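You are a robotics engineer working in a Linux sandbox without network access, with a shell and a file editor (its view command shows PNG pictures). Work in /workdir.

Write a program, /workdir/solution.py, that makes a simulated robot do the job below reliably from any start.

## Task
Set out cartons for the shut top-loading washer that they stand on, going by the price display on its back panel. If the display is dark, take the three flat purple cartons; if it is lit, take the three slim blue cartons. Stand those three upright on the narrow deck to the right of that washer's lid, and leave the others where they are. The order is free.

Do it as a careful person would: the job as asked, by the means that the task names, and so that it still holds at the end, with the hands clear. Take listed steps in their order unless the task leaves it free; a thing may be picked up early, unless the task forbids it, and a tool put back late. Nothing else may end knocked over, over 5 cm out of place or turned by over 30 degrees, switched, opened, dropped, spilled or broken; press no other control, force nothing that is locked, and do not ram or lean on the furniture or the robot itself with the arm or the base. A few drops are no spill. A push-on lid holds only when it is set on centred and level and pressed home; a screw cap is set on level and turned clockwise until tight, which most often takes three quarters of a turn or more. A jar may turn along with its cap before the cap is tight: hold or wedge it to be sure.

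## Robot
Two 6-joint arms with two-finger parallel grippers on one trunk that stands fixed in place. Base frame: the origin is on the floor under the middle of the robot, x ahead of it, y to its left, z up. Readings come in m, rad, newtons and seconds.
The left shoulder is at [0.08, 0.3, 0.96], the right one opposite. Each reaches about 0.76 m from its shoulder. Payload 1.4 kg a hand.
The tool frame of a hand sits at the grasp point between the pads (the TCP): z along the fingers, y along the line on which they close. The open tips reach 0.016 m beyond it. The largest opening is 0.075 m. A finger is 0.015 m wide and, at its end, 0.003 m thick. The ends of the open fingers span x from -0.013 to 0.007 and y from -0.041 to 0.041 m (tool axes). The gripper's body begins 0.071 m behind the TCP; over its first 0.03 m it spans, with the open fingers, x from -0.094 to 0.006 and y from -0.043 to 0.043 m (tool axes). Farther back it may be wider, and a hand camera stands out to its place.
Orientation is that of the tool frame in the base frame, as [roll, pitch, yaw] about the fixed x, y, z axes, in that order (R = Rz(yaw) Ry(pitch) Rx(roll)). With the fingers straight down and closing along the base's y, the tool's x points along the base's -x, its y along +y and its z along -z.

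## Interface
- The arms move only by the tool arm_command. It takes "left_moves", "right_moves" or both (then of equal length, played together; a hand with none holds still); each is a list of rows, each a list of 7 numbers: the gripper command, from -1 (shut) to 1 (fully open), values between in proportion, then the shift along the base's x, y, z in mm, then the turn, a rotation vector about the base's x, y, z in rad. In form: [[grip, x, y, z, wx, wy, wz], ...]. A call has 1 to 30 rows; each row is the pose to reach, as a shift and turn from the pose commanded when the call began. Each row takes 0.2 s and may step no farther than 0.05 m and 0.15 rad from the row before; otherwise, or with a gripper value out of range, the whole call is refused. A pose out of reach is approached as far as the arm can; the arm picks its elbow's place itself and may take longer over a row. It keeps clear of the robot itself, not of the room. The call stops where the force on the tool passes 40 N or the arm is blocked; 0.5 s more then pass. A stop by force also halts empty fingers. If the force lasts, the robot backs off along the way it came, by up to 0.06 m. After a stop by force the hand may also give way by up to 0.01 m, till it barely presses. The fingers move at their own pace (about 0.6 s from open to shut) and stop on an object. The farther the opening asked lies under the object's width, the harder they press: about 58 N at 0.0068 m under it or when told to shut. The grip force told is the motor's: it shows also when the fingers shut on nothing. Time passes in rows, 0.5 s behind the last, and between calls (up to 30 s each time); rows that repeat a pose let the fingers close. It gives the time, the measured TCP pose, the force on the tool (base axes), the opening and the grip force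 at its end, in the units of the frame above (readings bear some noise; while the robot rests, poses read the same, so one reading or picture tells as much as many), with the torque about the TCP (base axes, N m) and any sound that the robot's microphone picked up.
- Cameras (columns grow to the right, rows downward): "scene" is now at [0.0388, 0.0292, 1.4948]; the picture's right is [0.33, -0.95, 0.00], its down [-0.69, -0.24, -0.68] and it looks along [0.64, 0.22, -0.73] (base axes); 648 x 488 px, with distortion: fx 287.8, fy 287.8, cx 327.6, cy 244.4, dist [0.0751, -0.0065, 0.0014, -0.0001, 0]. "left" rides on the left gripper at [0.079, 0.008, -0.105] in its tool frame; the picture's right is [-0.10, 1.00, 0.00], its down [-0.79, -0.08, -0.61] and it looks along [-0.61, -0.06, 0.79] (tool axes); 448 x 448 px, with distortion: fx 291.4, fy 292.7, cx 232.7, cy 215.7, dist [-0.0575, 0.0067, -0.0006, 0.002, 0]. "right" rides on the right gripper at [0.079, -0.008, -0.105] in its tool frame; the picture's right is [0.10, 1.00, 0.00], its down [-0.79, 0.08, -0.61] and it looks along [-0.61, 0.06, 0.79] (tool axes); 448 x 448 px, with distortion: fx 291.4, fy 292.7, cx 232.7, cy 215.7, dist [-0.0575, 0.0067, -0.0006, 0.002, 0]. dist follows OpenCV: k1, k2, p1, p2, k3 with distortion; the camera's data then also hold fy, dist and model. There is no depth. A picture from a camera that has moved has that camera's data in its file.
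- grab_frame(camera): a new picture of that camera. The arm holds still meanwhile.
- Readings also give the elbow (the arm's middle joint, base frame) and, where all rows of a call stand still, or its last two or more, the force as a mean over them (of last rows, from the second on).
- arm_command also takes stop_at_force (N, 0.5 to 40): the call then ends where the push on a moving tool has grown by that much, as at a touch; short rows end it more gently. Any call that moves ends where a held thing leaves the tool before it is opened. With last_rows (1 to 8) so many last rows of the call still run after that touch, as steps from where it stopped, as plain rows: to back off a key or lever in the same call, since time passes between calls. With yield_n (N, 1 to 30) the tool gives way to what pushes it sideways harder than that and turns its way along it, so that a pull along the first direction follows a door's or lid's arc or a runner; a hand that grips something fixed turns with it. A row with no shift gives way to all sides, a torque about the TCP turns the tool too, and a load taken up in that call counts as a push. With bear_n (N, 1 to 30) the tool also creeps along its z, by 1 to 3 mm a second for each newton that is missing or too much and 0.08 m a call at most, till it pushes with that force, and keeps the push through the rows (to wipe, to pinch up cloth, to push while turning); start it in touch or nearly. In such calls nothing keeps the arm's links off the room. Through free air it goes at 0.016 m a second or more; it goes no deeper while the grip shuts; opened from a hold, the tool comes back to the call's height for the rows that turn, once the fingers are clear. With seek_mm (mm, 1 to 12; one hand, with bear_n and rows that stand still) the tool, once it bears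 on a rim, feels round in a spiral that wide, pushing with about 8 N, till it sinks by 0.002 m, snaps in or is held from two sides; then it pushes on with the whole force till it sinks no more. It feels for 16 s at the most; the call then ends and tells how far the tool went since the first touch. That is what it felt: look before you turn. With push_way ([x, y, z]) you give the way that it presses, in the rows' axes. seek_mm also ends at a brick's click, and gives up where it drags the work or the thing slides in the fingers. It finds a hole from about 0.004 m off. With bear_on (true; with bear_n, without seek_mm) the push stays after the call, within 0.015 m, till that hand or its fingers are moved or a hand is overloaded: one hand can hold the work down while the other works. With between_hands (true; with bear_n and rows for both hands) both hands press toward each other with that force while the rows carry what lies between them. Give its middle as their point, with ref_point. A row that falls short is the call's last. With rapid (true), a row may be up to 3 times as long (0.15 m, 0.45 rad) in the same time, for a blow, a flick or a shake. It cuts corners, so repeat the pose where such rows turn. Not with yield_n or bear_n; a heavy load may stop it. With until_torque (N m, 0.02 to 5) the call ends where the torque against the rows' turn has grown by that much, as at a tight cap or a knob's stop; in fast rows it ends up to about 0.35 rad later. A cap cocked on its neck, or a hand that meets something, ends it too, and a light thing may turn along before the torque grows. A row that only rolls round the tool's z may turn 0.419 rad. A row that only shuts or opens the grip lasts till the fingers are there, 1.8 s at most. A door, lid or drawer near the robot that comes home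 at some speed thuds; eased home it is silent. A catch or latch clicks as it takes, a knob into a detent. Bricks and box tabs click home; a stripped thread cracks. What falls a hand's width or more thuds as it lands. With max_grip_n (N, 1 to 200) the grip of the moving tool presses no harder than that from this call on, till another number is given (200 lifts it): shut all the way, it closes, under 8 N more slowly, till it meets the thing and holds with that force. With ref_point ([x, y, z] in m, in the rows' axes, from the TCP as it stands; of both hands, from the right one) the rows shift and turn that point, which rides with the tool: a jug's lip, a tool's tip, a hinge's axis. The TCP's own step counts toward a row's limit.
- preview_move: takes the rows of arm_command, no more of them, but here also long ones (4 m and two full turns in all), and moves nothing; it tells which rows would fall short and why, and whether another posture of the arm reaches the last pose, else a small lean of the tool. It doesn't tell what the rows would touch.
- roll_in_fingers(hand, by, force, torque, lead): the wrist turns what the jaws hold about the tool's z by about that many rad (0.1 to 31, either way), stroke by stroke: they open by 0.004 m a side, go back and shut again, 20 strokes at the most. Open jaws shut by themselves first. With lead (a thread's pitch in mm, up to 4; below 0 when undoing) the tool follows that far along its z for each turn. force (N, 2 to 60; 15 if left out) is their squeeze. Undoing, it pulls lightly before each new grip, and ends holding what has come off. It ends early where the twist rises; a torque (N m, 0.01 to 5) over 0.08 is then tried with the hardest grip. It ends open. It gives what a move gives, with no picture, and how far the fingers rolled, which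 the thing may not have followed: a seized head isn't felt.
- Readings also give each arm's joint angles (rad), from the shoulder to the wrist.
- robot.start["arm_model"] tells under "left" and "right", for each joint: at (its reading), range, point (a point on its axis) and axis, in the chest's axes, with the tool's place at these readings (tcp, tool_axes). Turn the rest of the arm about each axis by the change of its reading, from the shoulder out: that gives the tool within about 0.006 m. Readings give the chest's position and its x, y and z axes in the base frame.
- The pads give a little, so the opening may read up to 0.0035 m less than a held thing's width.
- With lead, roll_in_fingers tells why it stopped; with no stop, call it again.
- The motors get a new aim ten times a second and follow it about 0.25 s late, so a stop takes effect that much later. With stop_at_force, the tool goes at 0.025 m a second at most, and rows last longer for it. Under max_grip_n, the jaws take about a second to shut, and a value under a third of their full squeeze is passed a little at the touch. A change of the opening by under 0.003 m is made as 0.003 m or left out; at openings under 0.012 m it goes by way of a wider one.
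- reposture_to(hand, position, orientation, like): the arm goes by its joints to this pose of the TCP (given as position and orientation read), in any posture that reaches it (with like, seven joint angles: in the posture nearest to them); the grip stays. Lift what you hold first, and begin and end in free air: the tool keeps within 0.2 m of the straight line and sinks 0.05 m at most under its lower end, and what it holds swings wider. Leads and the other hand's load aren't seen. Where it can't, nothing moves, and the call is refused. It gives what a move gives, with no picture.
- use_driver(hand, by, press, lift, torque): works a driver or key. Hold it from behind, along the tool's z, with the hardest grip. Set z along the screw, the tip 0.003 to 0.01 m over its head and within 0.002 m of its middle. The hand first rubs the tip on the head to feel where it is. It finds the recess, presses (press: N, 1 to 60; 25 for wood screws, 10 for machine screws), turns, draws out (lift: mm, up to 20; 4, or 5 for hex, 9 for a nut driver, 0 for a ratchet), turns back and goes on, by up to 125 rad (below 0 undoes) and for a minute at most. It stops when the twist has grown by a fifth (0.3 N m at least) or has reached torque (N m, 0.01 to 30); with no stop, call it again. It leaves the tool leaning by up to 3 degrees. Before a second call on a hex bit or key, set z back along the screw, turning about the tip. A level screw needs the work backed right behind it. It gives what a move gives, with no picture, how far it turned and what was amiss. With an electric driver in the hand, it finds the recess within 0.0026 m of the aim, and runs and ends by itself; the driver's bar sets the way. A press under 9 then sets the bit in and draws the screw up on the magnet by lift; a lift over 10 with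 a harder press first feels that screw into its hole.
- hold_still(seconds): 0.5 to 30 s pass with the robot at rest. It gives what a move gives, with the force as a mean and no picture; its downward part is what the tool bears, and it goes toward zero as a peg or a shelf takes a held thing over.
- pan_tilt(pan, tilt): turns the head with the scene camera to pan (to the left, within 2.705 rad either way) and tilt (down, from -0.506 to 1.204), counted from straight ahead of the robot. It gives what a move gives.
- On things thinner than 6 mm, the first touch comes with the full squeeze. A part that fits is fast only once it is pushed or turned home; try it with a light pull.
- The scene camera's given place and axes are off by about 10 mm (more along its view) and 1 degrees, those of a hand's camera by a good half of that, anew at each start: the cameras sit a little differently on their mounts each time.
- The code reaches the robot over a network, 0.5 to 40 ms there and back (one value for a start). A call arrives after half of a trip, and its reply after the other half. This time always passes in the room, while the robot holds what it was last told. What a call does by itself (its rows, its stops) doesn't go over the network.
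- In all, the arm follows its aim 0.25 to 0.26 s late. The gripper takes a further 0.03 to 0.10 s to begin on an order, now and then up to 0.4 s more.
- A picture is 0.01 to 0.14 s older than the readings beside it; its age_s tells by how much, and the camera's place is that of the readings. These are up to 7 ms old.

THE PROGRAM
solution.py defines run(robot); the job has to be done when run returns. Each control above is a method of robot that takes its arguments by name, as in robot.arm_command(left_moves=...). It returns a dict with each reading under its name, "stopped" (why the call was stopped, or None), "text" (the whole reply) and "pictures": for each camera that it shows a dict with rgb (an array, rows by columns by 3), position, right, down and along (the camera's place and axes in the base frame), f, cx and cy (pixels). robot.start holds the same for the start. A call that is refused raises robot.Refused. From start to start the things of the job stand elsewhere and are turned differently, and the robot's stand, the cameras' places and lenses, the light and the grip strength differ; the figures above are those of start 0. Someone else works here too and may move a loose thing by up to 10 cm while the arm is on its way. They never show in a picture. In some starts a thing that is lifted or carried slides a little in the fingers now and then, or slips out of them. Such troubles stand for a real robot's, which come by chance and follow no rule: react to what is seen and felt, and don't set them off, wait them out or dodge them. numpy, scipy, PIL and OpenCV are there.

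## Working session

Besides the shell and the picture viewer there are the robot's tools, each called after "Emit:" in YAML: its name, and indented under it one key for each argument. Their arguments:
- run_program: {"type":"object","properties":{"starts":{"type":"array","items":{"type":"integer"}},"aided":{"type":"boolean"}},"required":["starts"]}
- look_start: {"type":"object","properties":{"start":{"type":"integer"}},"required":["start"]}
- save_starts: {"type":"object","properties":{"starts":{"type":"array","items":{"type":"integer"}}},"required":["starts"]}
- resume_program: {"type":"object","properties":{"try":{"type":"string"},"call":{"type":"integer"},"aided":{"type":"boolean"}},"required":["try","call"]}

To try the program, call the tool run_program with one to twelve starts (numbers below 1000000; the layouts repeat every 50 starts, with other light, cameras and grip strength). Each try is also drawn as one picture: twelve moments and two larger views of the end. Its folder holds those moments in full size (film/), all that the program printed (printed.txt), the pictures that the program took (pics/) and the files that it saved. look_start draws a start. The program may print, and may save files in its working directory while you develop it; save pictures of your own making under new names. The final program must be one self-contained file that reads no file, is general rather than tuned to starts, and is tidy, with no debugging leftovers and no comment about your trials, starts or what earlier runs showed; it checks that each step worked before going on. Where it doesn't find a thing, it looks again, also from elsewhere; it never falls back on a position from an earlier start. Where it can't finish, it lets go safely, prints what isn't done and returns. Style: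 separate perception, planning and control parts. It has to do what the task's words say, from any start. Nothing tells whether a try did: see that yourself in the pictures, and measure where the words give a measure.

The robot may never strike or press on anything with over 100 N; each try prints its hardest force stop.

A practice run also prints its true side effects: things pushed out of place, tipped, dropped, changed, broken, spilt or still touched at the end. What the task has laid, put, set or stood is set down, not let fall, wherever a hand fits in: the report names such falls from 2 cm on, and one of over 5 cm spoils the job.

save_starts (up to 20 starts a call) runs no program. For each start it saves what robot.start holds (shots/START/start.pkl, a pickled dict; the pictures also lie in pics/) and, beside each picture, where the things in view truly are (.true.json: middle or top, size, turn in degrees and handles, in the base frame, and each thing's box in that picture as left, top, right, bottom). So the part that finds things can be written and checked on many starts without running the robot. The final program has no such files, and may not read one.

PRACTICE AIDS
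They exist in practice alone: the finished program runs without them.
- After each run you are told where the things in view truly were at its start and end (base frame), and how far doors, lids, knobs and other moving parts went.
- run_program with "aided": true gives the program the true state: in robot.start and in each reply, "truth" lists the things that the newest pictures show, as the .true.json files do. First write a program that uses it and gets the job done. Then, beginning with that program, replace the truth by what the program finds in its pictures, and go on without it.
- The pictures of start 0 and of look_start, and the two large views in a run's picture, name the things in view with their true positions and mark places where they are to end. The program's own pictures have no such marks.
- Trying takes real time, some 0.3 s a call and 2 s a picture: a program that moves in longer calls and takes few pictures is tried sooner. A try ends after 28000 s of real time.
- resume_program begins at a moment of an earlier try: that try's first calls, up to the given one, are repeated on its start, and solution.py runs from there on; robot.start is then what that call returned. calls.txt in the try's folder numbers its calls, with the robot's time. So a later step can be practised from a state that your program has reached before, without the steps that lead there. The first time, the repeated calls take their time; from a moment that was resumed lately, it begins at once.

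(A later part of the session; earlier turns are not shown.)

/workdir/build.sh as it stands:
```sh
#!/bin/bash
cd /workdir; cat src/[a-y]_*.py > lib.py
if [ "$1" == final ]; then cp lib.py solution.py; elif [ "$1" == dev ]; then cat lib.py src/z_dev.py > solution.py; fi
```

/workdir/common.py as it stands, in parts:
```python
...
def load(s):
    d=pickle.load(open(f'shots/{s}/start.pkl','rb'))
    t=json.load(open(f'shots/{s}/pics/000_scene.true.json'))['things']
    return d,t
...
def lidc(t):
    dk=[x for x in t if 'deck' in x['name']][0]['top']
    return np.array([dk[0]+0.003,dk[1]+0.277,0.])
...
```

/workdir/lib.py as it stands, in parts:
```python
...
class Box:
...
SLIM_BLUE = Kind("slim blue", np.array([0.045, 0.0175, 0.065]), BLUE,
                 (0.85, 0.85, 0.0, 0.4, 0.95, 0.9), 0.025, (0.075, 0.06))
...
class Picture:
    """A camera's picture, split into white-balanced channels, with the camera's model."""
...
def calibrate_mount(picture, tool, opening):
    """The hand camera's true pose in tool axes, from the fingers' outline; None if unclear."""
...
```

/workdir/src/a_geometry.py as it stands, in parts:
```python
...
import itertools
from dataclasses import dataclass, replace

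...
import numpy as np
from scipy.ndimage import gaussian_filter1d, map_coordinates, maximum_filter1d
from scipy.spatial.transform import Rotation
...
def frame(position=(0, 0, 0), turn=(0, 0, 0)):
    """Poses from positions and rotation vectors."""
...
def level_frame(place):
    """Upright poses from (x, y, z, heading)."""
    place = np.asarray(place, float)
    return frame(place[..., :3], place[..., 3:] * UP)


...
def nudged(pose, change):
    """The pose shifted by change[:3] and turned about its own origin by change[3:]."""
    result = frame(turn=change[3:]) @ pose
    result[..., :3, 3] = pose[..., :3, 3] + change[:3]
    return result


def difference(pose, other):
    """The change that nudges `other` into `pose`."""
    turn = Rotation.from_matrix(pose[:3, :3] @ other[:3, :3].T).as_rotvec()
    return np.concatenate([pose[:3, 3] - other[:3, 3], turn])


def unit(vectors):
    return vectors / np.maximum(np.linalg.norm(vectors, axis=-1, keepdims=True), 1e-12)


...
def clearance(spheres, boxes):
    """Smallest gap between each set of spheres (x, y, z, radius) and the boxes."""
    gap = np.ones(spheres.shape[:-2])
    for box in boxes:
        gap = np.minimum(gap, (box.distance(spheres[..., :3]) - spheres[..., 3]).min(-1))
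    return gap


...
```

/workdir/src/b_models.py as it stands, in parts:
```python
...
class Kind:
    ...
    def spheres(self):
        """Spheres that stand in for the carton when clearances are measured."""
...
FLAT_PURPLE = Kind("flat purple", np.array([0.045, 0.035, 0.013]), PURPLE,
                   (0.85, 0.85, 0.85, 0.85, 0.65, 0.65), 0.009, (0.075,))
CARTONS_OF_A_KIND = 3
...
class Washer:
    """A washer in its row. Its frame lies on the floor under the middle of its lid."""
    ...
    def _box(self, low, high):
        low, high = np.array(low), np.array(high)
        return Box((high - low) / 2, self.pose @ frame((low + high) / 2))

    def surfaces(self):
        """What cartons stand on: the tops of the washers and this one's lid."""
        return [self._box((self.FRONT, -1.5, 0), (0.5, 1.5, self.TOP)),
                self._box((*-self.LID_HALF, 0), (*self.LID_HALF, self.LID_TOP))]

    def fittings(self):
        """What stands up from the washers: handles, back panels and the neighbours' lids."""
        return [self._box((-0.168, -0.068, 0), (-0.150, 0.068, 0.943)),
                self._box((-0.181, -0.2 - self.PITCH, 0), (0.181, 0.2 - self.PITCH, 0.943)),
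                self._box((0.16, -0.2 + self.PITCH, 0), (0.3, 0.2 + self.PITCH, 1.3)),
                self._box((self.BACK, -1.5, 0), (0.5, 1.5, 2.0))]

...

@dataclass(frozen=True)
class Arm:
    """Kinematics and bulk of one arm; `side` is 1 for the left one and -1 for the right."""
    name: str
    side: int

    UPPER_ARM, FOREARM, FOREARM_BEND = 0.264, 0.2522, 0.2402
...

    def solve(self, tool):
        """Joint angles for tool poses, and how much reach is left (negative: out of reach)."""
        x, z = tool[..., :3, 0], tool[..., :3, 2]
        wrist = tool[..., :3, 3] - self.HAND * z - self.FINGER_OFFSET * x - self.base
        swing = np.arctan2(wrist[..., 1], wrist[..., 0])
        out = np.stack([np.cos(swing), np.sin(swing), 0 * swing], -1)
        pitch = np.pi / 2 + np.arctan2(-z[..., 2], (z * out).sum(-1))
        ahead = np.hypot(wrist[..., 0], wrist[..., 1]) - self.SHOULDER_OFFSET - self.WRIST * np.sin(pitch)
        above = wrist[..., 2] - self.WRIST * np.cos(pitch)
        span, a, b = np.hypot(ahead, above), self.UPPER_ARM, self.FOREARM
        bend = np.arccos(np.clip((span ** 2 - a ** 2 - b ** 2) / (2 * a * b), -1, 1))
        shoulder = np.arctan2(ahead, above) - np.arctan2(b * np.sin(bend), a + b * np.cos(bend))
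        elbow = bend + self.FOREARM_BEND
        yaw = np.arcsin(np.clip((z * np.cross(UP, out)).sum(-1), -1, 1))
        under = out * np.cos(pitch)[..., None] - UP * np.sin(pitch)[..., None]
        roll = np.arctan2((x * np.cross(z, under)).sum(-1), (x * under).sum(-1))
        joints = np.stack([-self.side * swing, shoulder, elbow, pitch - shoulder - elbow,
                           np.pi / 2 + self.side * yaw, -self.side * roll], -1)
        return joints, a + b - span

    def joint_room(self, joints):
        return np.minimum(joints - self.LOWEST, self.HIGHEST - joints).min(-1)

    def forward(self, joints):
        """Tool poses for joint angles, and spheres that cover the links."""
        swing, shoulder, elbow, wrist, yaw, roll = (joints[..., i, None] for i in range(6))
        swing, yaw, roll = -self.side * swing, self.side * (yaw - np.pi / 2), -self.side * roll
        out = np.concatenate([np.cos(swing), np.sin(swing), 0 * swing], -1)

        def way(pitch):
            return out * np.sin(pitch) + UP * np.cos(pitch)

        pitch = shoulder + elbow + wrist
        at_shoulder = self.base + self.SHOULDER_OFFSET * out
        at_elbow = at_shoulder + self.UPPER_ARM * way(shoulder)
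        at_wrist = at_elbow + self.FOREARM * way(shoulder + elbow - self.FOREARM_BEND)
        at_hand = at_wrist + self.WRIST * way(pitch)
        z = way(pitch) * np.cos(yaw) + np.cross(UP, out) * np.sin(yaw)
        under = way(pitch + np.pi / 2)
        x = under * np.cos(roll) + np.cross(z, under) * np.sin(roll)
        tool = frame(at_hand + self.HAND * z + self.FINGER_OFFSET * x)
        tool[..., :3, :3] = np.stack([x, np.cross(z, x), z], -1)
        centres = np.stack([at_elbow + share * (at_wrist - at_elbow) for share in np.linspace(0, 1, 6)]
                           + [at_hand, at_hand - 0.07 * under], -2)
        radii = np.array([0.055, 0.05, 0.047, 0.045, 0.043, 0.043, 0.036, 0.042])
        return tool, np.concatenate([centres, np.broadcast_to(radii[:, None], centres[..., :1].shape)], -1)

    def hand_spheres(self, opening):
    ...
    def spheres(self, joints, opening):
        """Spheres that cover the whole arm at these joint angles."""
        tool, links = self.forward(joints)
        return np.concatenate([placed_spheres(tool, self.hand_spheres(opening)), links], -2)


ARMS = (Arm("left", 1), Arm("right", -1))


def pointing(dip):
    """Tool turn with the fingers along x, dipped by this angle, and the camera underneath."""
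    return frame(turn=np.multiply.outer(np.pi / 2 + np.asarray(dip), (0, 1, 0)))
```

```bash
cd /workdir && python - <<'EOF'
import pickle
L=pickle.load(open('runs/007_start0/log.pkl','rb'))
for tag,r in L[:6]:
    print(tag,[k for k in r])
for tag,r in L:
    if r.get('stopped'): print(tag,r['stopped'],'|',r['text'][:600])
r=[r for t,r in L if t=='jaw'][0]; print(r['text'])
r=[r for t,r in L if 'pictures' in r and 'left' in r['pictures'] and t!='start'][0]; print(r['text'], {k:v for k,v in r['pictures']['left'].items() if k!='rgb'})
print(L[0][1]['text'][:1500] if 'text' in L[0][1] else '')
print([t for t,r in L])
EOF
cat runs/007_start0/printed.txt | cut -c1-220
```

```text
start ['stopped', 'text', 't', 'left_position', 'left_orientation', 'left_force', 'left_ft_torque', 'left_gripper_width', 'left_gripper_force', 'left_joint angles', 'left_elbow', 'right_position', 'right_orientation', 'right_force', 'right_ft_torque', 'right_gripper_width', 'right_gripper_force', 'right_joint angles', 'right_elbow', 'chest position', 'chest axes', 'head pan, tilt', 'truth', 'pictures', 'arm_model']
go ['stopped', 'text', 't', 'left_position', 'left_orientation', 'left_force', 'left_ft_torque', 'left_gripper_width', 'left_gripper_force', 'left_joint angles', 'left_elbow', 'right_position', 'right_orientation', 'right_force', 'right_ft_torque', 'right_gripper_width', 'right_gripper_force', 'right_joint angles', 'right_elbow', "left joints allow a turn about the tool's z of", 'chest position', 'chest axes', 'head pan, tilt', 'truth', 'pictures']
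go ['stopped', 'text', 't', 'left_position', 'left_orientation', 'left_force', 'left_ft_torque', 'left_gripper_width', 'left_gripper_force', 'left_joint angles', 'left_elbow', 'right_position', 'right_orientation', 'right_force', 'right_ft_torque', 'right_gripper_width', 'right_gripper_force', 'right_joint angles', 'right_elbow', "left joints allow a turn about the tool's z of", 'chest position', 'chest axes', 'head pan, tilt', 'truth', 'pictures']
go ['stopped', 'text', 't', 'left_position', 'left_orientation', 'left_force', 'left_ft_torque', 'left_gripper_width', 'left_gripper_force', 'left_joint angles', 'left_elbow', 'right_position', 'right_orientation', 'right_force', 'right_ft_torque', 'right_gripper_width', 'right_gripper_force', 'right_joint angles', 'right_elbow', "left joints allow a turn about the tool's z of", 'chest position', 'chest axes', 'head pan, tilt', 'truth', 'pictures']
hull ['stopped', 'text', 'taken', 'truth', 'pictures']
go ['stopped', 'text', 't', 'left_position', 'left_orientation', 'left_force', 'left_ft_torque', 'left_gripper_width', 'left_gripper_force', 'left_joint angles', 'left_elbow', 'right_position', 'right_orientation', 'right_force', 'right_ft_torque', 'right_gripper_width', 'right_gripper_force', 'right_joint angles', 'right_elbow', "left joints allow a turn about the tool's z of", 'chest position', 'chest axes', 'head pan, tilt', 'truth', 'pictures']
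rel stopped in row 5 (left hand): the force on the tool changed by as much as was asked; the commanded pose now lies on the row's line, as far along as the tool got | t: 73.8
left_position: [0.583, 0.3252, 1.0271]
left_orientation: [-3.142, 0.958, -2.884]
left_force: [1.0, -0.1, 0.7]
left_ft_torque: [0.03, -0.09, 0.04]
left_gripper_width: 0.0346
left_gripper_force: 8.1
left_joint angles: [0.007, 0.323, 0.0, 1.52, 0.356, 1.787, 0.155]
left_elbow: [0.1641, 0.2991, 1.2099]
right_position: [0.3066, -0.2971, 0.8847]
right_orientation: [3.134, 0.005, -3.129]
right_force: [0.4, 0.3, 0.5]
right_ft_torque: [-0.05, 0.0, 0.02]
right_gripper_width: 0.0749
right_gripper_force: 0.0
right_joint angles: [0.007, 0.136, 0.0, 2.066, 0.934, 1.564, -0.003]
right_elbow: [0.116, 
rel stopped in row 2 (left hand): the force on the tool changed by as much as was asked; the commanded pose now lies on the row's line, as far along as the tool got | t: 85.7
left_position: [0.5759, 0.3255, 1.0264]
left_orientation: [3.119, 0.916, -2.899]
left_force: [-1.0, 0.6, -1.4]
left_ft_torque: [0.02, 0.0, -0.01]
left_gripper_width: 0.0342
left_gripper_force: 13.8
left_joint angles: [0.009, 0.326, 0.0, 1.491, 0.428, 1.791, 0.155]
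left_elbow: [0.1649, 0.2989, 1.2098]
right_position: [0.3066, -0.2971, 0.8847]
right_orientation: [3.134, 0.005, -3.129]
right_force: [0.6, 0.0, -0.2]
right_ft_torque: [0.02, 0.02, 0.01]
right_gripper_width: 0.0749
right_gripper_force: 0.0
right_joint angles: [0.007, 0.136, 0.0, 2.066, 0.934, 1.564, -0.003]
right_elbow: [0.11
rel stopped in row 5 (left hand): the force on the tool changed by as much as was asked; the commanded pose now lies on the row's line, as far along as the tool got | t: 97.5
left_position: [0.5808, 0.3247, 1.0379]
left_orientation: [3.135, 0.936, -2.883]
left_force: [-0.1, -0.1, -1.3]
left_ft_torque: [-0.07, -0.09, -0.03]
left_gripper_width: 0.0339
left_gripper_force: 20.6
left_joint angles: [0.009, 0.333, 0.0, 1.449, 0.445, 1.792, 0.162]
left_elbow: [0.1662, 0.2991, 1.2101]
right_position: [0.3066, -0.2971, 0.8847]
right_orientation: [3.134, 0.005, -3.129]
right_force: [0.1, -0.2, 0.7]
right_ft_torque: [-0.01, 0.01, 0.02]
right_gripper_width: 0.0749
right_gripper_force: 0.1
right_joint angles: [0.007, 0.136, 0.0, 2.066, 0.934, 1.564, -0.003]
right_elbow: 
t: 65.6
left_position: [0.5811, 0.3249, 1.0264]
left_orientation: [-3.14, 0.97, -2.885]
left_force: [-2.6, -0.3, 0.5]
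left_mean force: [-2.36, -0.42, -0.27]
left_ft_torque: [0.02, -0.01, 0.03]
left_gripper_width: 0.0346
left_gripper_force: 8.2
left_joint angles: [0.009, 0.309, 0.0, 1.55, 0.33, 1.787, 0.152]
left_elbow: [0.1602, 0.2991, 1.2111]
right_position: [0.3066, -0.2972, 0.8847]
right_orientation: [3.134, 0.005, -3.129]
right_force: [0.8, -0.1, 0.9]
right_mean force: [-0.14, 0.16, -0.04]
right_ft_torque: [-0.01, -0.03, 0.01]
right_gripper_width: 0.0749
right_gripper_force: 0.0
right_joint angles: [0.007, 0.136, 0.0, 2.066, 0.934, 1.564, -0.003]
right_elbow: [0.116, -0.3, 1.2219]
left joints allow a turn about the tool's z of: [2.269, -1.92]
chest position: [0.0002, -0.0001, 0.9599]
chest axes: [[1.0, 0.0, 0.0], [0.0, 1.0, 0.0], [0.0, 0.0, 1.0]]
head pan, tilt: [0.332, 0.826]
taken {'position': array([0.395 , 0.2836, 1.0568]), 'right': array([-0.2064,  0.9753,  0.0787]), 'down': array([-0.0205, -0.0847,  0.9962]), 'along': array([0.9782, 0.204 , 0.0374]), 'f': 291.4, 'cx': 232.7, 'cy': 215.7, 'fy': 292.7, 'dist': array([-0.0575,  0.0067, -0.0006,  0.002 ,  0.    ]), 'model': 'radial', 'age_s': 0.084}
t: 0.0
left_position: [0.3059, 0.3001, 0.8852]
left_orientation: [3.135, 0.004, 3.131]
left_force: [-0.8, -0.1, -0.1]
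left_ft_torque: [0.01, 0.02, 0.02]
left_gripper_width: 0.0749
left_gripper_force: 0.0
left_joint angles: [0.005, 0.136, 0.0, 2.065, 0.937, 1.578, -0.005]
left_elbow: [0.116, 0.3001, 1.222]
right_position: [0.3066, -0.2974, 0.8847]
right_orientation: [3.134, 0.005, -3.131]
right_force: [-0.5, 0.7, 0.3]
right_ft_torque: [0.04, 0.0, -0.04]
right_gripper_width: 0.0749
right_gripper_force: 0.0
right_joint angles: [0.007, 0.136, 0.0, 2.066, 0.934, 1.564, -0.003]
right_elbow: [0.116, -0.3, 1.2219]
chest position: [0.0002, -0.0001, 0.9599]
chest axes: [[1.0, 0.0, 0.0], [0.0, 1.0, 0.0], [0.0, 0.0, 1.0]]
head pan, tilt: [0.332, 0.826]
['start', 'go', 'go', 'go', 'hull', 'go', 'hull', 'go', 'go', 'hull', 'go', 'rel', 'rel', 'rel', 'rel', 'rel', 'rel', 'rel', 'rel', 'rel', 'rel', 'rel', 'rel', 'rel', 'rel', 'rel', 'rel', 'rel', 'rel', 'rel', 'rel', 'rel', 'rel', 'rel', 'rel', 'rel', 'rel', 'rel', 'rel', 'go', 'go', 'pre', 'pre', 'go', 'go', 'at', 'at', 'jaw', 'rel', 'shut8', 'shut8', 'rel', 'up', 'up', 'rel', 'rel', 'rel', 'near', 'near', 'rel', 'down', 'down', 'jaw', 'open', 'open', 'jaw', 'rel', 'shut15', 'shut15', 'rel', 'up', 'up', 'rel', 'rel', 'rel', 'near', 'near', 'rel', 'down', 'down', 'jaw', 'open', 'open', 'jaw', 'rel', 'shut25', 'shut25', 'rel', 'up', 'up', 'rel', 'rel', 'rel', 'near', 'near', 'rel', 'down', 'down', 'jaw', 'open', 'open', 'go', 'end', 'end']
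go left n 4 t 1.6 stop None err mm [-0.7 -1.1 -6.6] deg [ 0.3  0.7 -0.3] F [-1.1, -0.6, -2.2] D 0.385 []
go left n 7 t 3.7 stop None err mm [-1.7  4.1  6.4] deg [-0.3 -0.7  0.5] F [-3.0, -1.8, -5.2] D 0.483 []
go left n 17 t 7.8 stop None err mm [ 6.6 -3.  -1. ] deg [0.1 0.5 0.2] F [2.1, -0.9, 2.8] D 0.404 []
go left n 17 t 12.0 stop None err mm [-4.3 -2.3 -0.5] deg [ 0.2 -0.7 -0.7] F [1.7, -0.4, 2.5] D 0.364 []
go left n 16 t 16.0 stop None err mm [ 1.1  2.8 -2.4] deg [-0.5  0.4 -0.2] F [-0.6, 0.3, -1.4] D 0.389 []
go left n 16 t 19.9 stop None err mm [-0.1 -0.6  3.1] deg [ 0.   0.1 -0.5] F [1.7, -0.3, 3.4] D 0.337 []
go left n 24 t 25.5 stop None err mm [-1.3 -2.1  2.7] deg [ 0.5 -0.2 -0.6] F [-5.6, 0.2, -6.9] D 0.471 []
rel [0, 0, 0] got [0.  0.  0.1] [ 0.1  0.  -0. ] None [-4.0, -0.8, -3.8] 0.0749 0.1 26.5
rel [0, 0, 0] got [0. 0. 0.] [0. 0. 0.] None [-3.7, 0.7, -4.3] 0.0749 0.0 27.4
rel [0, 0, 0] got [0. 0. 0.] [0. 0. 0.] None [-3.4, 0.5, -4.7] 0.0749 0.1 28.3
rel [0, 0, -3] got [ 0.1 -0.3 -2.6] [ 0.   0.2 -0. ] None [1.0, 0.0, 2.6] 0.0749 0.1 29.3
rel [0, 0, -3] got [ 0.7  0.5 -7.6] [ 0.   0.8 -0. ] None [2.6, -0.6, 1.8] 0.0749 0.0 30.2
rel [0, 0, -3] got [ 1.  -0.3 -4.4] [ 0.   0.2 -0. ] None [3.8, 0.1, 4.4] 0.0749 0.1 31.1
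rel [0, 0, -3] got [ 0.5 -0.2 -2.2] [0. 0. 0.] None [4.6, -1.2, 4.0] 0.0749 0.1 32.1
rel [0, 0, 3] got [0.1 0.1 0. ] [0. 0. 0.] None [0.2, -0.2, -2.2] 0.0749 0.2 33.0
rel [0, 0, 3] got [-0.3  0.6  5. ] [-0.  -0.5  0.1] None [-1.5, -0.2, -3.2] 0.0749 0.1 34.0
rel [0, 0, 3] got [-1.6 -0.1  6.9] [ 0.  -0.5  0. ] None [-3.8, 0.1, -3.6] 0.0749 0.1 34.9
rel [0, 0, 3] got [-0.2  0.2  4.6] [-0.1 -0.3 -0. ] None [-4.7, 0.3, -4.0] 0.0749 0.0 35.8
rel [0, 0, 3] got [-0.2  0.4  2.3] [-0.   0.1  0. ] None [-3.0, -0.2, -4.2] 0.0749 0.0 36.8
rel [0, 3, 0] got [0.3 3.5 0.2] [ 0.  -0.1  0.5] None [-2.5, -0.6, -1.1] 0.0749 0.0 37.7
rel [0, 3, 0] got [-0.4  4.   0. ] [-0.   0.1  0.3] None [-2.7, 0.4, -4.3] 0.0749 0.1 38.6
rel [0, -3, 0] got [ 0.2 -2.  -0.2] [-0.   0.1 -0.2] None [-0.8, 0.0, -0.7] 0.0749 0.1 39.6
rel [0, -3, 0] got [-0.4 -3.2 -0.2] [ 0.   0.1 -0.2] None [-2.8, 0.3, -3.4] 0.0749 0.0 40.5
rel [0, -3, 0] got [-0.1 -3.1  0.2] [-0.1 -0.  -0.2] None [-1.8, 1.3, -2.1] 0.0749 0.1 41.5
rel [3, 0, 0] got [ 2.9 -0.4 -0.1] [ 0.  -0.1 -0. ] None [-3.4, 1.2, -5.4] 0.0749 0.1 42.4
rel [3, 0, 0] got [3.7 0.  0.2] [-0.  -0.   0.1] None [-4.2, 2.3, -4.4] 0.0749 0.1 43.3
rel [-3, 0, 0] got [-0.1 -0.5  0.2] [0. 0. 0.] None [1.8, 0.7, 1.4] 0.0749 0.0 44.3
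rel [-3, 0, 0] got [-1.8  0.4 -2.7] [0.1 0.4 0.1] None [4.4, -0.4, 4.0] 0.0749 0.0 45.2
rel [-3, 0, 0] got [-3.2 -0.1  1.5] [-0.  -0.1 -0.1] None [3.7, 0.3, 3.1] 0.0749 0.1 46.2
rel [0, 0, -30] got [ -2.8   0.2 -33.1] [ 0.1  0.8 -0. ] None [4.6, 0.0, 3.6] 0.0749 0.0 47.5
rel [0, 0, 0] got [0. 0. 0.] [0. 0. 0.] None [5.1, 0.6, 3.3] 0.0749 0.1 48.4
rel [0, 0, 30] got [-1.8  0.  33.9] [-0.1 -1.   0. ] None [-4.6, 1.1, -4.3] 0.0749 0.1 49.8
rel [0, 0, 0] got [0. 0. 0.] [0. 0. 0.] None [-2.1, 2.4, -4.8] 0.0749 0.1 50.7
rel [0, 0, -30] got [  1.8  -0.7 -33.3] [ 0.1  1.  -0. ] None [3.2, 0.5, 2.8] 0.0749 0.1 53.5
rel [0, 0, 30] got [-2.2  0.5 33. ] [-0.2 -1.2  0. ] None [-3.4, 0.9, -4.8] 0.0749 0.0 56.2
go left n 7 t 58.3 stop None err mm [ 1.1 -1.   4.7] deg [0.1 0.  0.3] F [0.3, -0.8, 1.8] D 0.393 []
go left n 1 t 59.3 stop None err mm [ 0.3  0.5 -3.4] deg [-0.1  0.4  0.2] F [1.8, -1.1, 1.3] D 0.393 []
pre [([0.51, 0.064, 0.984], 108.0, 0), ([0.587, 0.212, 0.984], 108.0, 0), ([0.598, 0.33, 0.984], -165.0, 0)]
go left n 5 t 61.1 stop None err mm [-4.5 -1.1 -1. ] deg [-0.   0.6 -0.1] F [-4.2, -0.9, -1.9] D 0.409 []
go left n 1 t 62.0 stop None err mm [ 2.3 -0.   2.5] deg [ 0.1 -0.6 -0.3] F [1.3, -0.6, 0.7] D 0.409 []
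at [([0.51, 0.064, 0.984], 108.0, 0), ([0.587, 0.212, 0.984], 108.0, 0), ([0.598, 0.33, 0.984], -165.0, 0)]
jaw left -1.0 0.0346 8.2 65.6
rel [0, 0, 0] got [0. 0. 0.] [0. 0. 0.] None [-2.5, -0.8, 0.0] 0.0346 8.3 67.0
shut8 [([0.51, 0.064, 0.984], 108.0, 0), ([0.587, 0.212, 0.984], 108.0, 0), ([0.599, 0.328, 0.984], -165.0, 0)]
rel [0, 0, 40] got [-2.1  0.3 34.6] [-0.   0.7  0. ] None [-5.4, -1.1, -3.7] 0.0346 8.4 68.6
up [([0.51, 0.064, 0.984], 108.0, 0), ([0.587, 0.212, 0.984], 108.0, 0), ([0.596, 0.328, 1.018], -165.0, 1)]
rel [0, -30, 0] got [  1.2 -28.1  -2.1] [-0.1  0.3 -0.5] None [-4.5, 0.0, -2.9] 0.0346 8.3 69.8
rel [0, 30, 0] got [-0.2 28.4 -0.4] [0.  0.3 0.7] None [-1.9, 0.4, -0.5] 0.0346 8.1 70.9
rel [0, 0, -25] got [  0.7  -0.3 -24.3] [-0.1  0.2 -0.1] None [1.6, -0.5, 1.8] 0.0346 8.7 72.3
near [([0.51, 0.064, 0.984], 108.0, 0), ([0.587, 0.212, 0.984], 108.0, 0), ([0.597, 0.328, 0.991], -165.0, 1)]
rel [0, 0, -30] got [ 2.3  0.  -7.1] [ 0.  -0.8 -0. ] stopped in row 5 (left hand): the force on the tool changed by as much as was asked; the commanded pose now lies on the row's line, as far along as the tool got [1.0,
down [([0.51, 0.064, 0.984], 108.0, 0), ([0.587, 0.212, 0.984], 108.0, 0), ([0.6, 0.328, 0.984], -165.0, 0)]
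jaw left 0.8 0.0675 0.0 74.8
open [([0.51, 0.064, 0.984], 108.0, 0), ([0.587, 0.212, 0.984], 108.0, 0), ([0.6, 0.328, 0.984], -165.0, 0)]
jaw left -1.0 0.0342 13.8 78.0
rel [0, 0, 0] got [0. 0. 0.] [0. 0. 0.] None [2.3, -0.5, -0.1] 0.0342 13.9 79.4
shut15 [([0.51, 0.064, 0.984], 108.0, 0), ([0.587, 0.212, 0.984], 108.0, 0), ([0.6, 0.328, 0.984], -165.0, 0)]
rel [0, 0, 40] got [-3.4  0.  34.7] [ 0.   0.8 -0.1] None [-2.8, 0.6, -3.1] 0.0342 14.2 81.0
up [([0.51, 0.064, 0.984], 108.0, 0), ([0.587, 0.212, 0.984], 108.0, 0), ([0.595, 0.328, 1.018], -165.0, 1)]
rel [0, -30, 0] got [  0.2 -29.7   5.5] [ 0.  -0.5 -0.5] None [-5.1, 1.6, -3.4] 0.0342 14.0 82.2
rel [0, 30, 0] got [ 0.6 31.2  0.3] [-0.   0.2  0.7] None [-0.7, -0.6, -0.9] 0.0342 14.0 83.4
rel [0, 0, -25] got [ -0.6  -0.3 -30.1] [ 0.   0.7 -0. ] None [4.5, -0.6, 1.4] 0.0342 14.4 84.7
near [([0.51, 0.064, 0.984], 108.0, 0), ([0.587, 0.212, 0.984], 108.0, 0), ([0.596, 0.33, 0.994], -164.0, 1)]
rel [0, 0, -30] got [-4.1 -0.9 -7.6] [ 0.   1.4 -0.1] stopped in row 2 (left hand): the force on the tool changed by as much as was asked; the commanded pose now lies on the row's line, as far along as the tool got [-1.0
down [([0.51, 0.064, 0.984], 108.0, 0), ([0.587, 0.212, 0.984], 108.0, 0), ([0.591, 0.33, 0.986], -164.0, 3)]
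jaw left 0.8 0.0672 0.1 86.7
open [([0.51, 0.064, 0.984], 108.0, 0), ([0.587, 0.212, 0.984], 108.0, 0), ([0.588, 0.33, 0.984], -163.0, 0)]
jaw left -1.0 0.0339 20.6 89.3
rel [0, 0, 0] got [ 0.  -0.4  0.1] [ 0.1  0.  -0. ] None [0.8, -0.8, 0.3] 0.0339 20.8 90.6
shut25 [([0.51, 0.064, 0.984], 108.0, 0), ([0.587, 0.212, 0.984], 107.0, 0), ([0.588, 0.329, 0.984], -163.0, 1)]
rel [0, 0, 40] got [-2.5  0.2 39.4] [-0.   0.3  0. ] None [-6.2, 0.3, -3.0] 0.0339 20.1 92.2
up [([0.51, 0.064, 0.984], 108.0, 0), ([0.587, 0.212, 0.984], 107.0, 0), ([0.585, 0.329, 1.024], -163.0, 1)]
rel [0, -30, 0] got [ -0.2 -30.9  -0.7] [-0.2  0.1 -0.6] None [-5.3, 0.4, -4.9] 0.0339 21.0 93.4
rel [0, 30, 0] got [-0.3 29.5  0.2] [0.  0.4 0.6] None [0.0, -0.8, -0.9] 0.0339 20.7 94.6
rel [0, 0, -25] got [  2.1  -0.1 -26.2] [-0.   0.1  0.1] None [3.7, -1.5, 1.0] 0.0339 20.3 95.9
near [([0.51, 0.064, 0.984], 108.0, 0), ([0.587, 0.212, 0.984], 107.0, 0), ([0.586, 0.326, 0.989], -164.0, 2)]
rel [0, 0, -30] got [ 3.1 -0.2 -5.1] [-0.  -1.2 -0. ] stopped in row 5 (left hand): the force on the tool changed by as much as was asked; the commanded pose now lies on the row's line, as far along as the tool got [-0.1
down [([0.51, 0.064, 0.984], 108.0, 0), ([0.587, 0.212, 0.984], 107.0, 0), ([0.59, 0.326, 0.985], -164.0, 1)]
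jaw left 0.8 0.0678 0.1 98.5
open [([0.51, 0.064, 0.984], 108.0, 0), ([0.587, 0.212, 0.984], 107.0, 0), ([0.589, 0.326, 0.984], -164.0, 0)]
go left n 4 t 100.1 stop None err mm [3.8 1.6 0.3] deg [ 0.4 -0.1 -0.5] F [3.5, 0.6, 2.0] D 0.393 []
end [([0.51, 0.064, 0.984], 108.0, 0), ([0.587, 0.212, 0.984], 107.0, 0), ([0.589, 0.326, 0.984], -164.0, 0)]
```

```bash
cd /workdir && python - <<'EOF'
s=open('src/b_models.py').read()
s=s.replace('''@dataclass(frozen=True)
class Arm:
    """Kinematics and bulk of one arm; `side` is 1 for the left one and -1 for the right."""
    name: str
    side: int
''','''@dataclass(eq=False)
class Arm:
    """Kinematics and bulk of one arm; `side` is 1 for the left one and -1 for the right."""
    name: str
    side: int
    error: np.ndarray = field(default_factory=lambda: np.zeros(6))  # from the read to the true tool
''')
s=s.replace('''    def solve(self, tool):
        """Joint angles for tool poses, and how much reach is left (negative: out of reach)."""
''','''    def as_read(self, tool):
        return nudged(tool, -self.error)

    def solve(self, tool):
        """Joint angles for tool poses, and how much reach is left (negative: out of reach)."""
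        tool = self.as_read(tool)
''')
s=s.replace('''        return tool, np.concatenate([centres, np.broadcast_to(radii[:, None], centres[..., :1].shape)], -1)
''','''        links = np.concatenate([centres, np.broadcast_to(radii[:, None], centres[..., :1].shape)], -1)
        return nudged(tool, self.error), links
''')
s=s.replace('''ARMS = (Arm("left", 1), Arm("right", -1))


''','')
s=s.replace('''(0.85, 0.85, 0.85, 0.85, 0.65, 0.65), 0.009, (0.075,))''','''(0.85, 0.85, 0.85, 0.85, 0.65, 0.65), 0.002, (0.075,))''')
open('src/b_models.py','w').write(s)
s=open('src/a_geometry.py').read()
s=s.replace("import dataclass, replace","import dataclass, field, replace").replace("from scipy.ndimage","from scipy.interpolate import BSpline\nfrom scipy.ndimage")
s=s.replace('''def unit(vectors):''','''def shifted(pose, shift):
    return frame(shift) @ pose


def straight(start, end):
    """Closely spaced poses from one pose to another."""
    return nudged(start, np.linspace(0, 1, 100)[:, None] * difference(end, start))


def unit(vectors):''')
s=s.replace('''    result = frame(turn=change[3:]) @ pose
    result[..., :3, 3] = pose[..., :3, 3] + change[:3]
''','''    result = frame(turn=change[..., 3:]) @ pose
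    result[..., :3, 3] = pose[..., :3, 3] + change[..., :3]
''')
open('src/a_geometry.py','w').write(s)
EOF
cat > src/d_planning.py <<'EOF'
# ======================================================================================
# Planning
# ======================================================================================

HOVER = 0.024     # height of a carried carton over the lid
STAND_OFF = 0.07  # of the hand from its grasp, before it goes in and after it has come out
UNFIT = 100.0     # costs from here on mean that something is out of reach or in the way
REGRASP = 4.0     # cost of setting a carton down on the way, to take it anew


def strain(value, least, ample):
    """A cost that is 0 with ample of something, 1 with the least that will do, and unfit below."""
    short = np.maximum(ample - value, 0) / (ample - least)
    return short ** 2 + UNFIT * short * (short > 1)


def posture_cost(arm, joints, reach=1.0):
    return 3 * strain(reach, 0.004, 0.04) + 2 * strain(arm.joint_room(joints), 0.04, 0.3)


def crowding_cost(spheres, obstacles, ample=0.035):
    return 6 * strain(clearance(spheres, obstacles), 0.004, ample)


def best_curve(start, end, spread, state_cost):
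    """A short, smooth curve between two states that avoids costly ones, and its cost."""
    random = np.random.default_rng(0)
    basis = BSpline([0, 0, 0, 0.25, 0.5, 0.75, 1, 1, 1], np.eye(6), 2)

    def costs(controls, samples):
        curves = basis(np.linspace(0, 1, samples)) @ controls
        steps = np.linalg.norm(np.diff(curves, axis=1) / spread, axis=-1)
        on_the_way = state_cost(curves)
        return (steps * (0.2 + 0.3 * on_the_way[:, 1:])).sum(1) + on_the_way.max(1)

    best = np.linspace(start, end, 6)[None]
    for scale in (1.0, 0.8, 0.6, 0.4, 0.25, 0.15, 0.1):
        noise = random.normal(size=(90, 1, len(start))) + 0.7 * random.normal(size=(90, 4, len(start)))
        tries = best[random.integers(len(best), size=90)]
        tries[:, 1:-1] += scale * spread * noise * (random.random((90, 1, len(start))) < 0.6)
        tries = np.vstack([best, tries])
        best = tries[np.argsort(costs(tries, 36))[:5]]
    final = costs(best, 120)
    return basis(np.linspace(0, 1, 400)) @ best[final.argmin()], final.min()


def plan_reach(arm, start, end, opening, obstacles):
    """Tool poses that take the empty hand from one pose to another, and their cost."""
    def state_cost(joints):
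        return posture_cost(arm, joints) + crowding_cost(arm.spheres(joints, opening), obstacles, 0.06)

    spread = np.array([0.3, 0.4, 0.4, 0.4, 0.4, 0.5])
    curve, cost = best_curve(arm.solve(start)[0], arm.solve(end)[0], spread, state_cost)
    return arm.forward(curve)[0], cost


def parking_pose(arm):
    """Out to the side, clear of the washers and of the head camera's view."""
    return arm.forward(np.array([-0.9, -0.1, 1.65, 0.95, np.pi / 2, 0]))[0]


EOF
cat > src/e_control.py <<'EOF'
# ======================================================================================
# Control
# ======================================================================================

ROW_TIME, ROWS_A_CALL = 0.2, 30
BRISK, STEADY, SLOW = 0.2, 0.1, 0.05  # speeds of the hand


class Interrupted(Exception):
    """A step did not go as planned, so the scene has to be looked at anew."""


class Hand:
    """One arm's hand: where it is, where it has been told to be, and its camera."""

    def __init__(self, robot, arm):
        self.robot, self.arm = robot, arm
        self._note(robot.start)
        self.commanded, self.opening = self.reading, Arm.FULL_OPENING
        self.mount = calibrate_mount(Picture(robot.start["pictures"][arm.name]), self.reading, self.width)

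    def _note(self, reply):
        name = self.arm.name
        turn = Rotation.from_euler("xyz", reply[f"{name}_orientation"]).as_rotvec()
        self.reading = frame(reply[f"{name}_position"], turn)
        self.width = reply[f"{name}_gripper_width"]

    @property
    def pose(self):
        return nudged(self.reading, self.arm.error)

    def _send(self, poses, **options):
        """Commands the poses, one to a row. Returns why the arm stopped early, if it did."""
        grip = 2 * self.opening / Arm.FULL_OPENING - 1
        for first in range(0, len(poses), ROWS_A_CALL):
            part = poses[first:first + ROWS_A_CALL]
            rows = [[grip, *(difference(pose, self.commanded) * np.repeat((1000, 1), 3)).tolist()]
                    for pose in part]
            reply = self.robot.arm_command(**{f"{self.arm.name}_moves": rows}, **options)
            self._note(reply)
            if reply["stopped"] or np.linalg.norm(difference(self.reading, part[-1])[:3]) > 0.03:
                way = np.vstack([straight(a, b) for a, b in zip([self.commanded, *part], part)])
                self.commanded = min(way, key=lambda pose: np.linalg.norm(pose[:3, 3] - self.reading[:3, 3]))
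                return reply["stopped"] or "the arm fell short"
            self.commanded = part[-1]
        return None

    def _paced(self, poses, speed):
        """Rows along closely spaced commanded poses, with a gentle start and end."""
        steps = np.array([difference(b, a) for a, b in zip(poses, poses[1:])])
        lengths = np.maximum(np.linalg.norm(steps[:, :3], axis=1), 0.3 * np.linalg.norm(steps[:, 3:], axis=1))
        covered = np.concatenate([[0], np.cumsum(lengths)])
        count = int(covered[-1] / (speed * ROW_TIME)) + 3
        pace = np.minimum(np.minimum(np.arange(count) + 1, count - np.arange(count)), 3)
        marks = np.cumsum(pace) / pace.sum() * covered[-1]
        return poses[np.minimum(np.searchsorted(covered, marks), len(poses) - 1)]

    def follow(self, route, speed):
        """Takes the tool along closely spaced poses."""
        poses = self.arm.as_read(route)
        fading = np.linspace(1, 0, len(poses))[:, None] * difference(self.commanded, poses[0])
        stop = self._send(self._paced(nudged(poses, fading), speed))
        if stop:
            raise Interrupted(stop)

    def picture(self):
        return Picture(self.robot.grab_frame(camera=self.arm.name)["pictures"][self.arm.name])


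EOF
cat > src/z_dev.py <<'EOF'


# ---------------- dev
import pickle, time
LOG=[]
class Spy:
    def __init__(s,r): s._r=r; s.start=r.start; s.Refused=r.Refused; LOG.append(('start',{},r.start))
    def __getattr__(s,n):
        f=getattr(s._r,n)
        def g(**kw):
            rep=f(**kw); LOG.append((n,kw,rep)); return rep
        return g
def run(robot):
    robot=Spy(robot)
    try:
        hands=[Hand(robot,Arm('left',1)),Hand(robot,Arm('right',-1))]
        tr=robot.start['truth']; tr=tr['things'] if isinstance(tr,dict) else tr
        dk=[x for x in tr if 'deck' in x['name']][0]['top']
        W=Washer(level_frame([dk[0]+.003,dk[1]+.277,0,0])); L=W.pose[:3,3]
        obs=W.surfaces()+W.fittings()+[W._box((-.2,-1,0),(.2,1,1.05))]
        def go(h,T):
            r,c=plan_reach(h.arm,h.pose,T,.075,obs); h.follow(r,BRISK); return c
        for h in hands: go(h,parking_pose(h.arm))
        to=L+[0,-.07,.95]-robot.start['pictures']['scene']['position']
        robot.pan_tilt(pan=float(np.arctan2(to[1],to[0])),tilt=float(np.arctan2(-to[2],np.hypot(*to[:2]))))
        robot.grab_frame(camera='scene')
        for h in hands:
            s=h.arm.side
            for x,y,z,az,dip in [(-.25,.12*s,1.13,None,55),(-.13,-.08*s,1.15,None,50),(-.26,0.0,1.11,-35*s if s>0 else 75,70),(-.2,-.25,1.13,-60 if s>0 else -10,55),(-.24,.1,1.11,30,65)]:
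                p=L+[x,y,z]
                a=np.arctan2(p[1]-.3*s,p[0]-.06) if az is None else np.radians(az)
                for dd in (0,-10,-20,-30):
                    T=level_frame([*p,a])@pointing(np.radians(dip+dd)); j,re=h.arm.solve(T)
                    if posture_cost(h.arm,j,re)+crowding_cost(h.arm.spheres(j,.075),obs)<5: break
                else: continue
                go(h,T); h.picture()
            go(h,parking_pose(h.arm))
    finally:
        pickle.dump(LOG,open('log.pkl','wb'))
EOF
./build.sh dev; export OMP_NUM_THREADS=1; python - <<'EOF'
from lib import *
import time
np.set_printoptions(suppress=True,precision=3,linewidth=200)
for arm in (Arm('left',1),Arm('right',-1)):
    T=parking_pose(arm); print(T[:3,3],T[:3,2],arm.solve(T))
    for Lx,z in((.558,1.033),(.608,.885),(.658,.885)):
        W=Washer(level_frame([Lx,.157,0,0])); obs=W.surfaces()+W.fittings()+[W._box((-.2,-1,0),(.2,1,1.05))]
        S=frame((.305,.3*arm.side,z))@pointing(np.pi/2); t=time.time()
        r,c=plan_reach(arm,S,T,.075,obs); g=clearance(arm.spheres(arm.solve(r)[0],.075),obs)
        print(Lx,arm.solve(S)[0],round(c,1),round(time.time()-t,2),g[::50],g.min())
EOF
```

```text
[0.275 0.571 1.069] [ 0.372  0.469 -0.801] (array([-0.9  , -0.1  ,  1.65 ,  0.95 ,  1.571, -0.   ]), np.float64(0.12294833168474417))
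0.558 [-0.     0.083  1.526  1.532  1.571 -0.   ] 237.1 0.43 [0.014 0.219 0.248 0.297 0.286 0.305 0.311 0.257] 0.013529740844813103
0.608 [-0.     0.136  2.065  0.94   1.571 -0.   ] 1151.8 0.39 [-0.04   0.148  0.189  0.19   0.192  0.194  0.189  0.151] -0.04040000000000018
0.658 [-0.     0.136  2.065  0.94   1.571 -0.   ] 683.6 0.4 [-0.003  0.105  0.101  0.083  0.08   0.09   0.114  0.132] -0.0029671932856474986
[ 0.275 -0.571  1.069] [ 0.372 -0.469 -0.801] (array([-0.9  , -0.1  ,  1.65 ,  0.95 ,  1.571, -0.   ]), np.float64(0.12294833168474417))
0.558 [0.    0.083 1.526 1.532 1.571 0.   ] 237.1 0.37 [0.014 0.219 0.248 0.297 0.286 0.305 0.311 0.257] 0.013529740844813103
0.608 [0.    0.136 2.065 0.94  1.571 0.   ] 1151.8 0.4 [-0.04   0.148  0.189  0.19   0.192  0.194  0.189  0.151] -0.04040000000000018
0.658 [0.    0.136 2.065 0.94  1.571 0.   ] 683.6 0.42 [-0.003  0.105  0.101  0.083  0.08   0.09   0.114  0.132] -0.0029671932856474986
```

```bash
cd /workdir && python - <<'EOF'
s=open('src/d_planning.py').read()
s=s.replace('''        return (steps * (0.2 + 0.3 * on_the_way[:, 1:])).sum(1) + on_the_way.max(1)
''','''        worse = np.maximum(on_the_way[:, 1:], on_the_way[:, :-1])
        return (steps * (0.2 + 0.3 * worse)).sum(1) + worse.max(1)
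''')
open('src/d_planning.py','w').write(s)
EOF
./build.sh dev; export OMP_NUM_THREADS=1; python - <<'EOF'
from lib import *
import time,common
np.set_printoptions(suppress=True,precision=3,linewidth=200)
for s in range(0,50,3):
    d,t=common.load(s); L=common.lidc(t); arm=Arm('left',1)
    W=Washer(level_frame([*L,0])); obs=W.surfaces()+W.fittings()+[W._box((-.2,-1,0),(.2,1,1.05))]
    real=W.surfaces()+W.fittings()+[Box(SLIM_BLUE.half,level_frame([*b['centre'],np.radians(b['yaw'])])) for b in t if 'dye' in b['name']]
    S=frame(d['left_position'],Rotation.from_euler('xyz',d['left_orientation']).as_rotvec())
    r,c=plan_reach(arm,S,parking_pose(arm),.075,obs); g=clearance(arm.spheres(arm.solve(r)[0],.075),real)
    print(s,L[0].round(3),round(c,1),g[[0,10,20,40,80,160]],g.min().round(3),r[40,:3,3]-r[0,:3,3],np.linalg.norm(np.diff(r[:,:3,3],axis=0),axis=1).sum().round(2))
EOF
```

```text
0 0.608 1181.7 [-0.003  0.005  0.016  0.053  0.089  0.07 ] -0.003 [ 0.019 -0.002  0.092] 0.51
3 0.658 716.6 [0.024 0.021 0.02  0.025 0.035 0.062] 0.02 [-0.039  0.01  -0.013] 0.79
6 0.658 714.9 [0.023 0.02  0.02  0.025 0.035 0.062] 0.02 [-0.039  0.009 -0.012] 0.79
9 0.608 1155.0 [0.    0.007 0.015 0.048 0.085 0.025] 0.0 [ 0.035 -0.025  0.091] 0.95
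12 0.658 690.4 [0.028 0.037 0.043 0.053 0.061 0.039] 0.028 [-0.001  0.     0.022] 0.47
15 0.558 9.6 [0.029 0.046 0.053 0.084 0.125 0.189] 0.029 [-0.002  0.01   0.087] 0.49
18 0.658 711.6 [0.024 0.021 0.02  0.025 0.035 0.062] 0.02 [-0.039  0.01  -0.013] 0.79
21 0.558 254.4 [0.018 0.029 0.026 0.043 0.095 0.174] 0.018 [ 0.039 -0.001  0.069] 0.77
24 0.658 705.7 [0.024 0.021 0.022 0.03  0.044 0.085] 0.021 [-0.044  0.006 -0.012] 0.85
27 0.608 1209.6 [-0.005  0.006  0.02   0.066  0.132  0.122] -0.005 [ 0.015 -0.014  0.104] 0.89
30 0.658 715.3 [0.023 0.019 0.019 0.025 0.035 0.062] 0.019 [-0.039  0.01  -0.012] 0.79
33 0.608 1200.8 [-0.004  0.009  0.024  0.073  0.152  0.17 ] -0.004 [ 0.011 -0.013  0.11 ] 1.04
36 0.658 707.7 [0.023 0.02  0.021 0.03  0.044 0.085] 0.02 [-0.044  0.007 -0.012] 0.85
39 0.608 1148.5 [0.004 0.014 0.015 0.053 0.1   0.102] 0.004 [0.032 0.018 0.096] 0.37
42 0.608 1188.9 [-0.002  0.008  0.022  0.07   0.137  0.184] -0.002 [ 0.016 -0.033  0.111] 1.25
45 0.608 1205.5 [-0.004  0.006  0.019  0.064  0.13   0.118] -0.004 [ 0.017 -0.005  0.104] 0.88
48 0.608 1206.8 [-0.004  0.009  0.023  0.073  0.152  0.17 ] -0.004 [ 0.011 -0.013  0.111] 1.05
```

```bash
cd /workdir && sed -i 's/steps \* (0.2 + 0.3 \* worse)/steps * (0.5 + 0.3 * worse)/' src/d_planning.py && python - <<'EOF'
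s=open('src/z_dev.py').read()
s=s.replace("        for h in hands: go(h,parking_pose(h.arm))\n","""        for h in hands:
            if h.pose[2,3]<1: h.follow(straight(h.pose,shifted(h.pose,(-.02,0,1-h.pose[2,3]))),STEADY)
            go(h,parking_pose(h.arm))
""")
open('src/z_dev.py','w').write(s)
EOF
./build.sh dev
```

```text
(no output)
```

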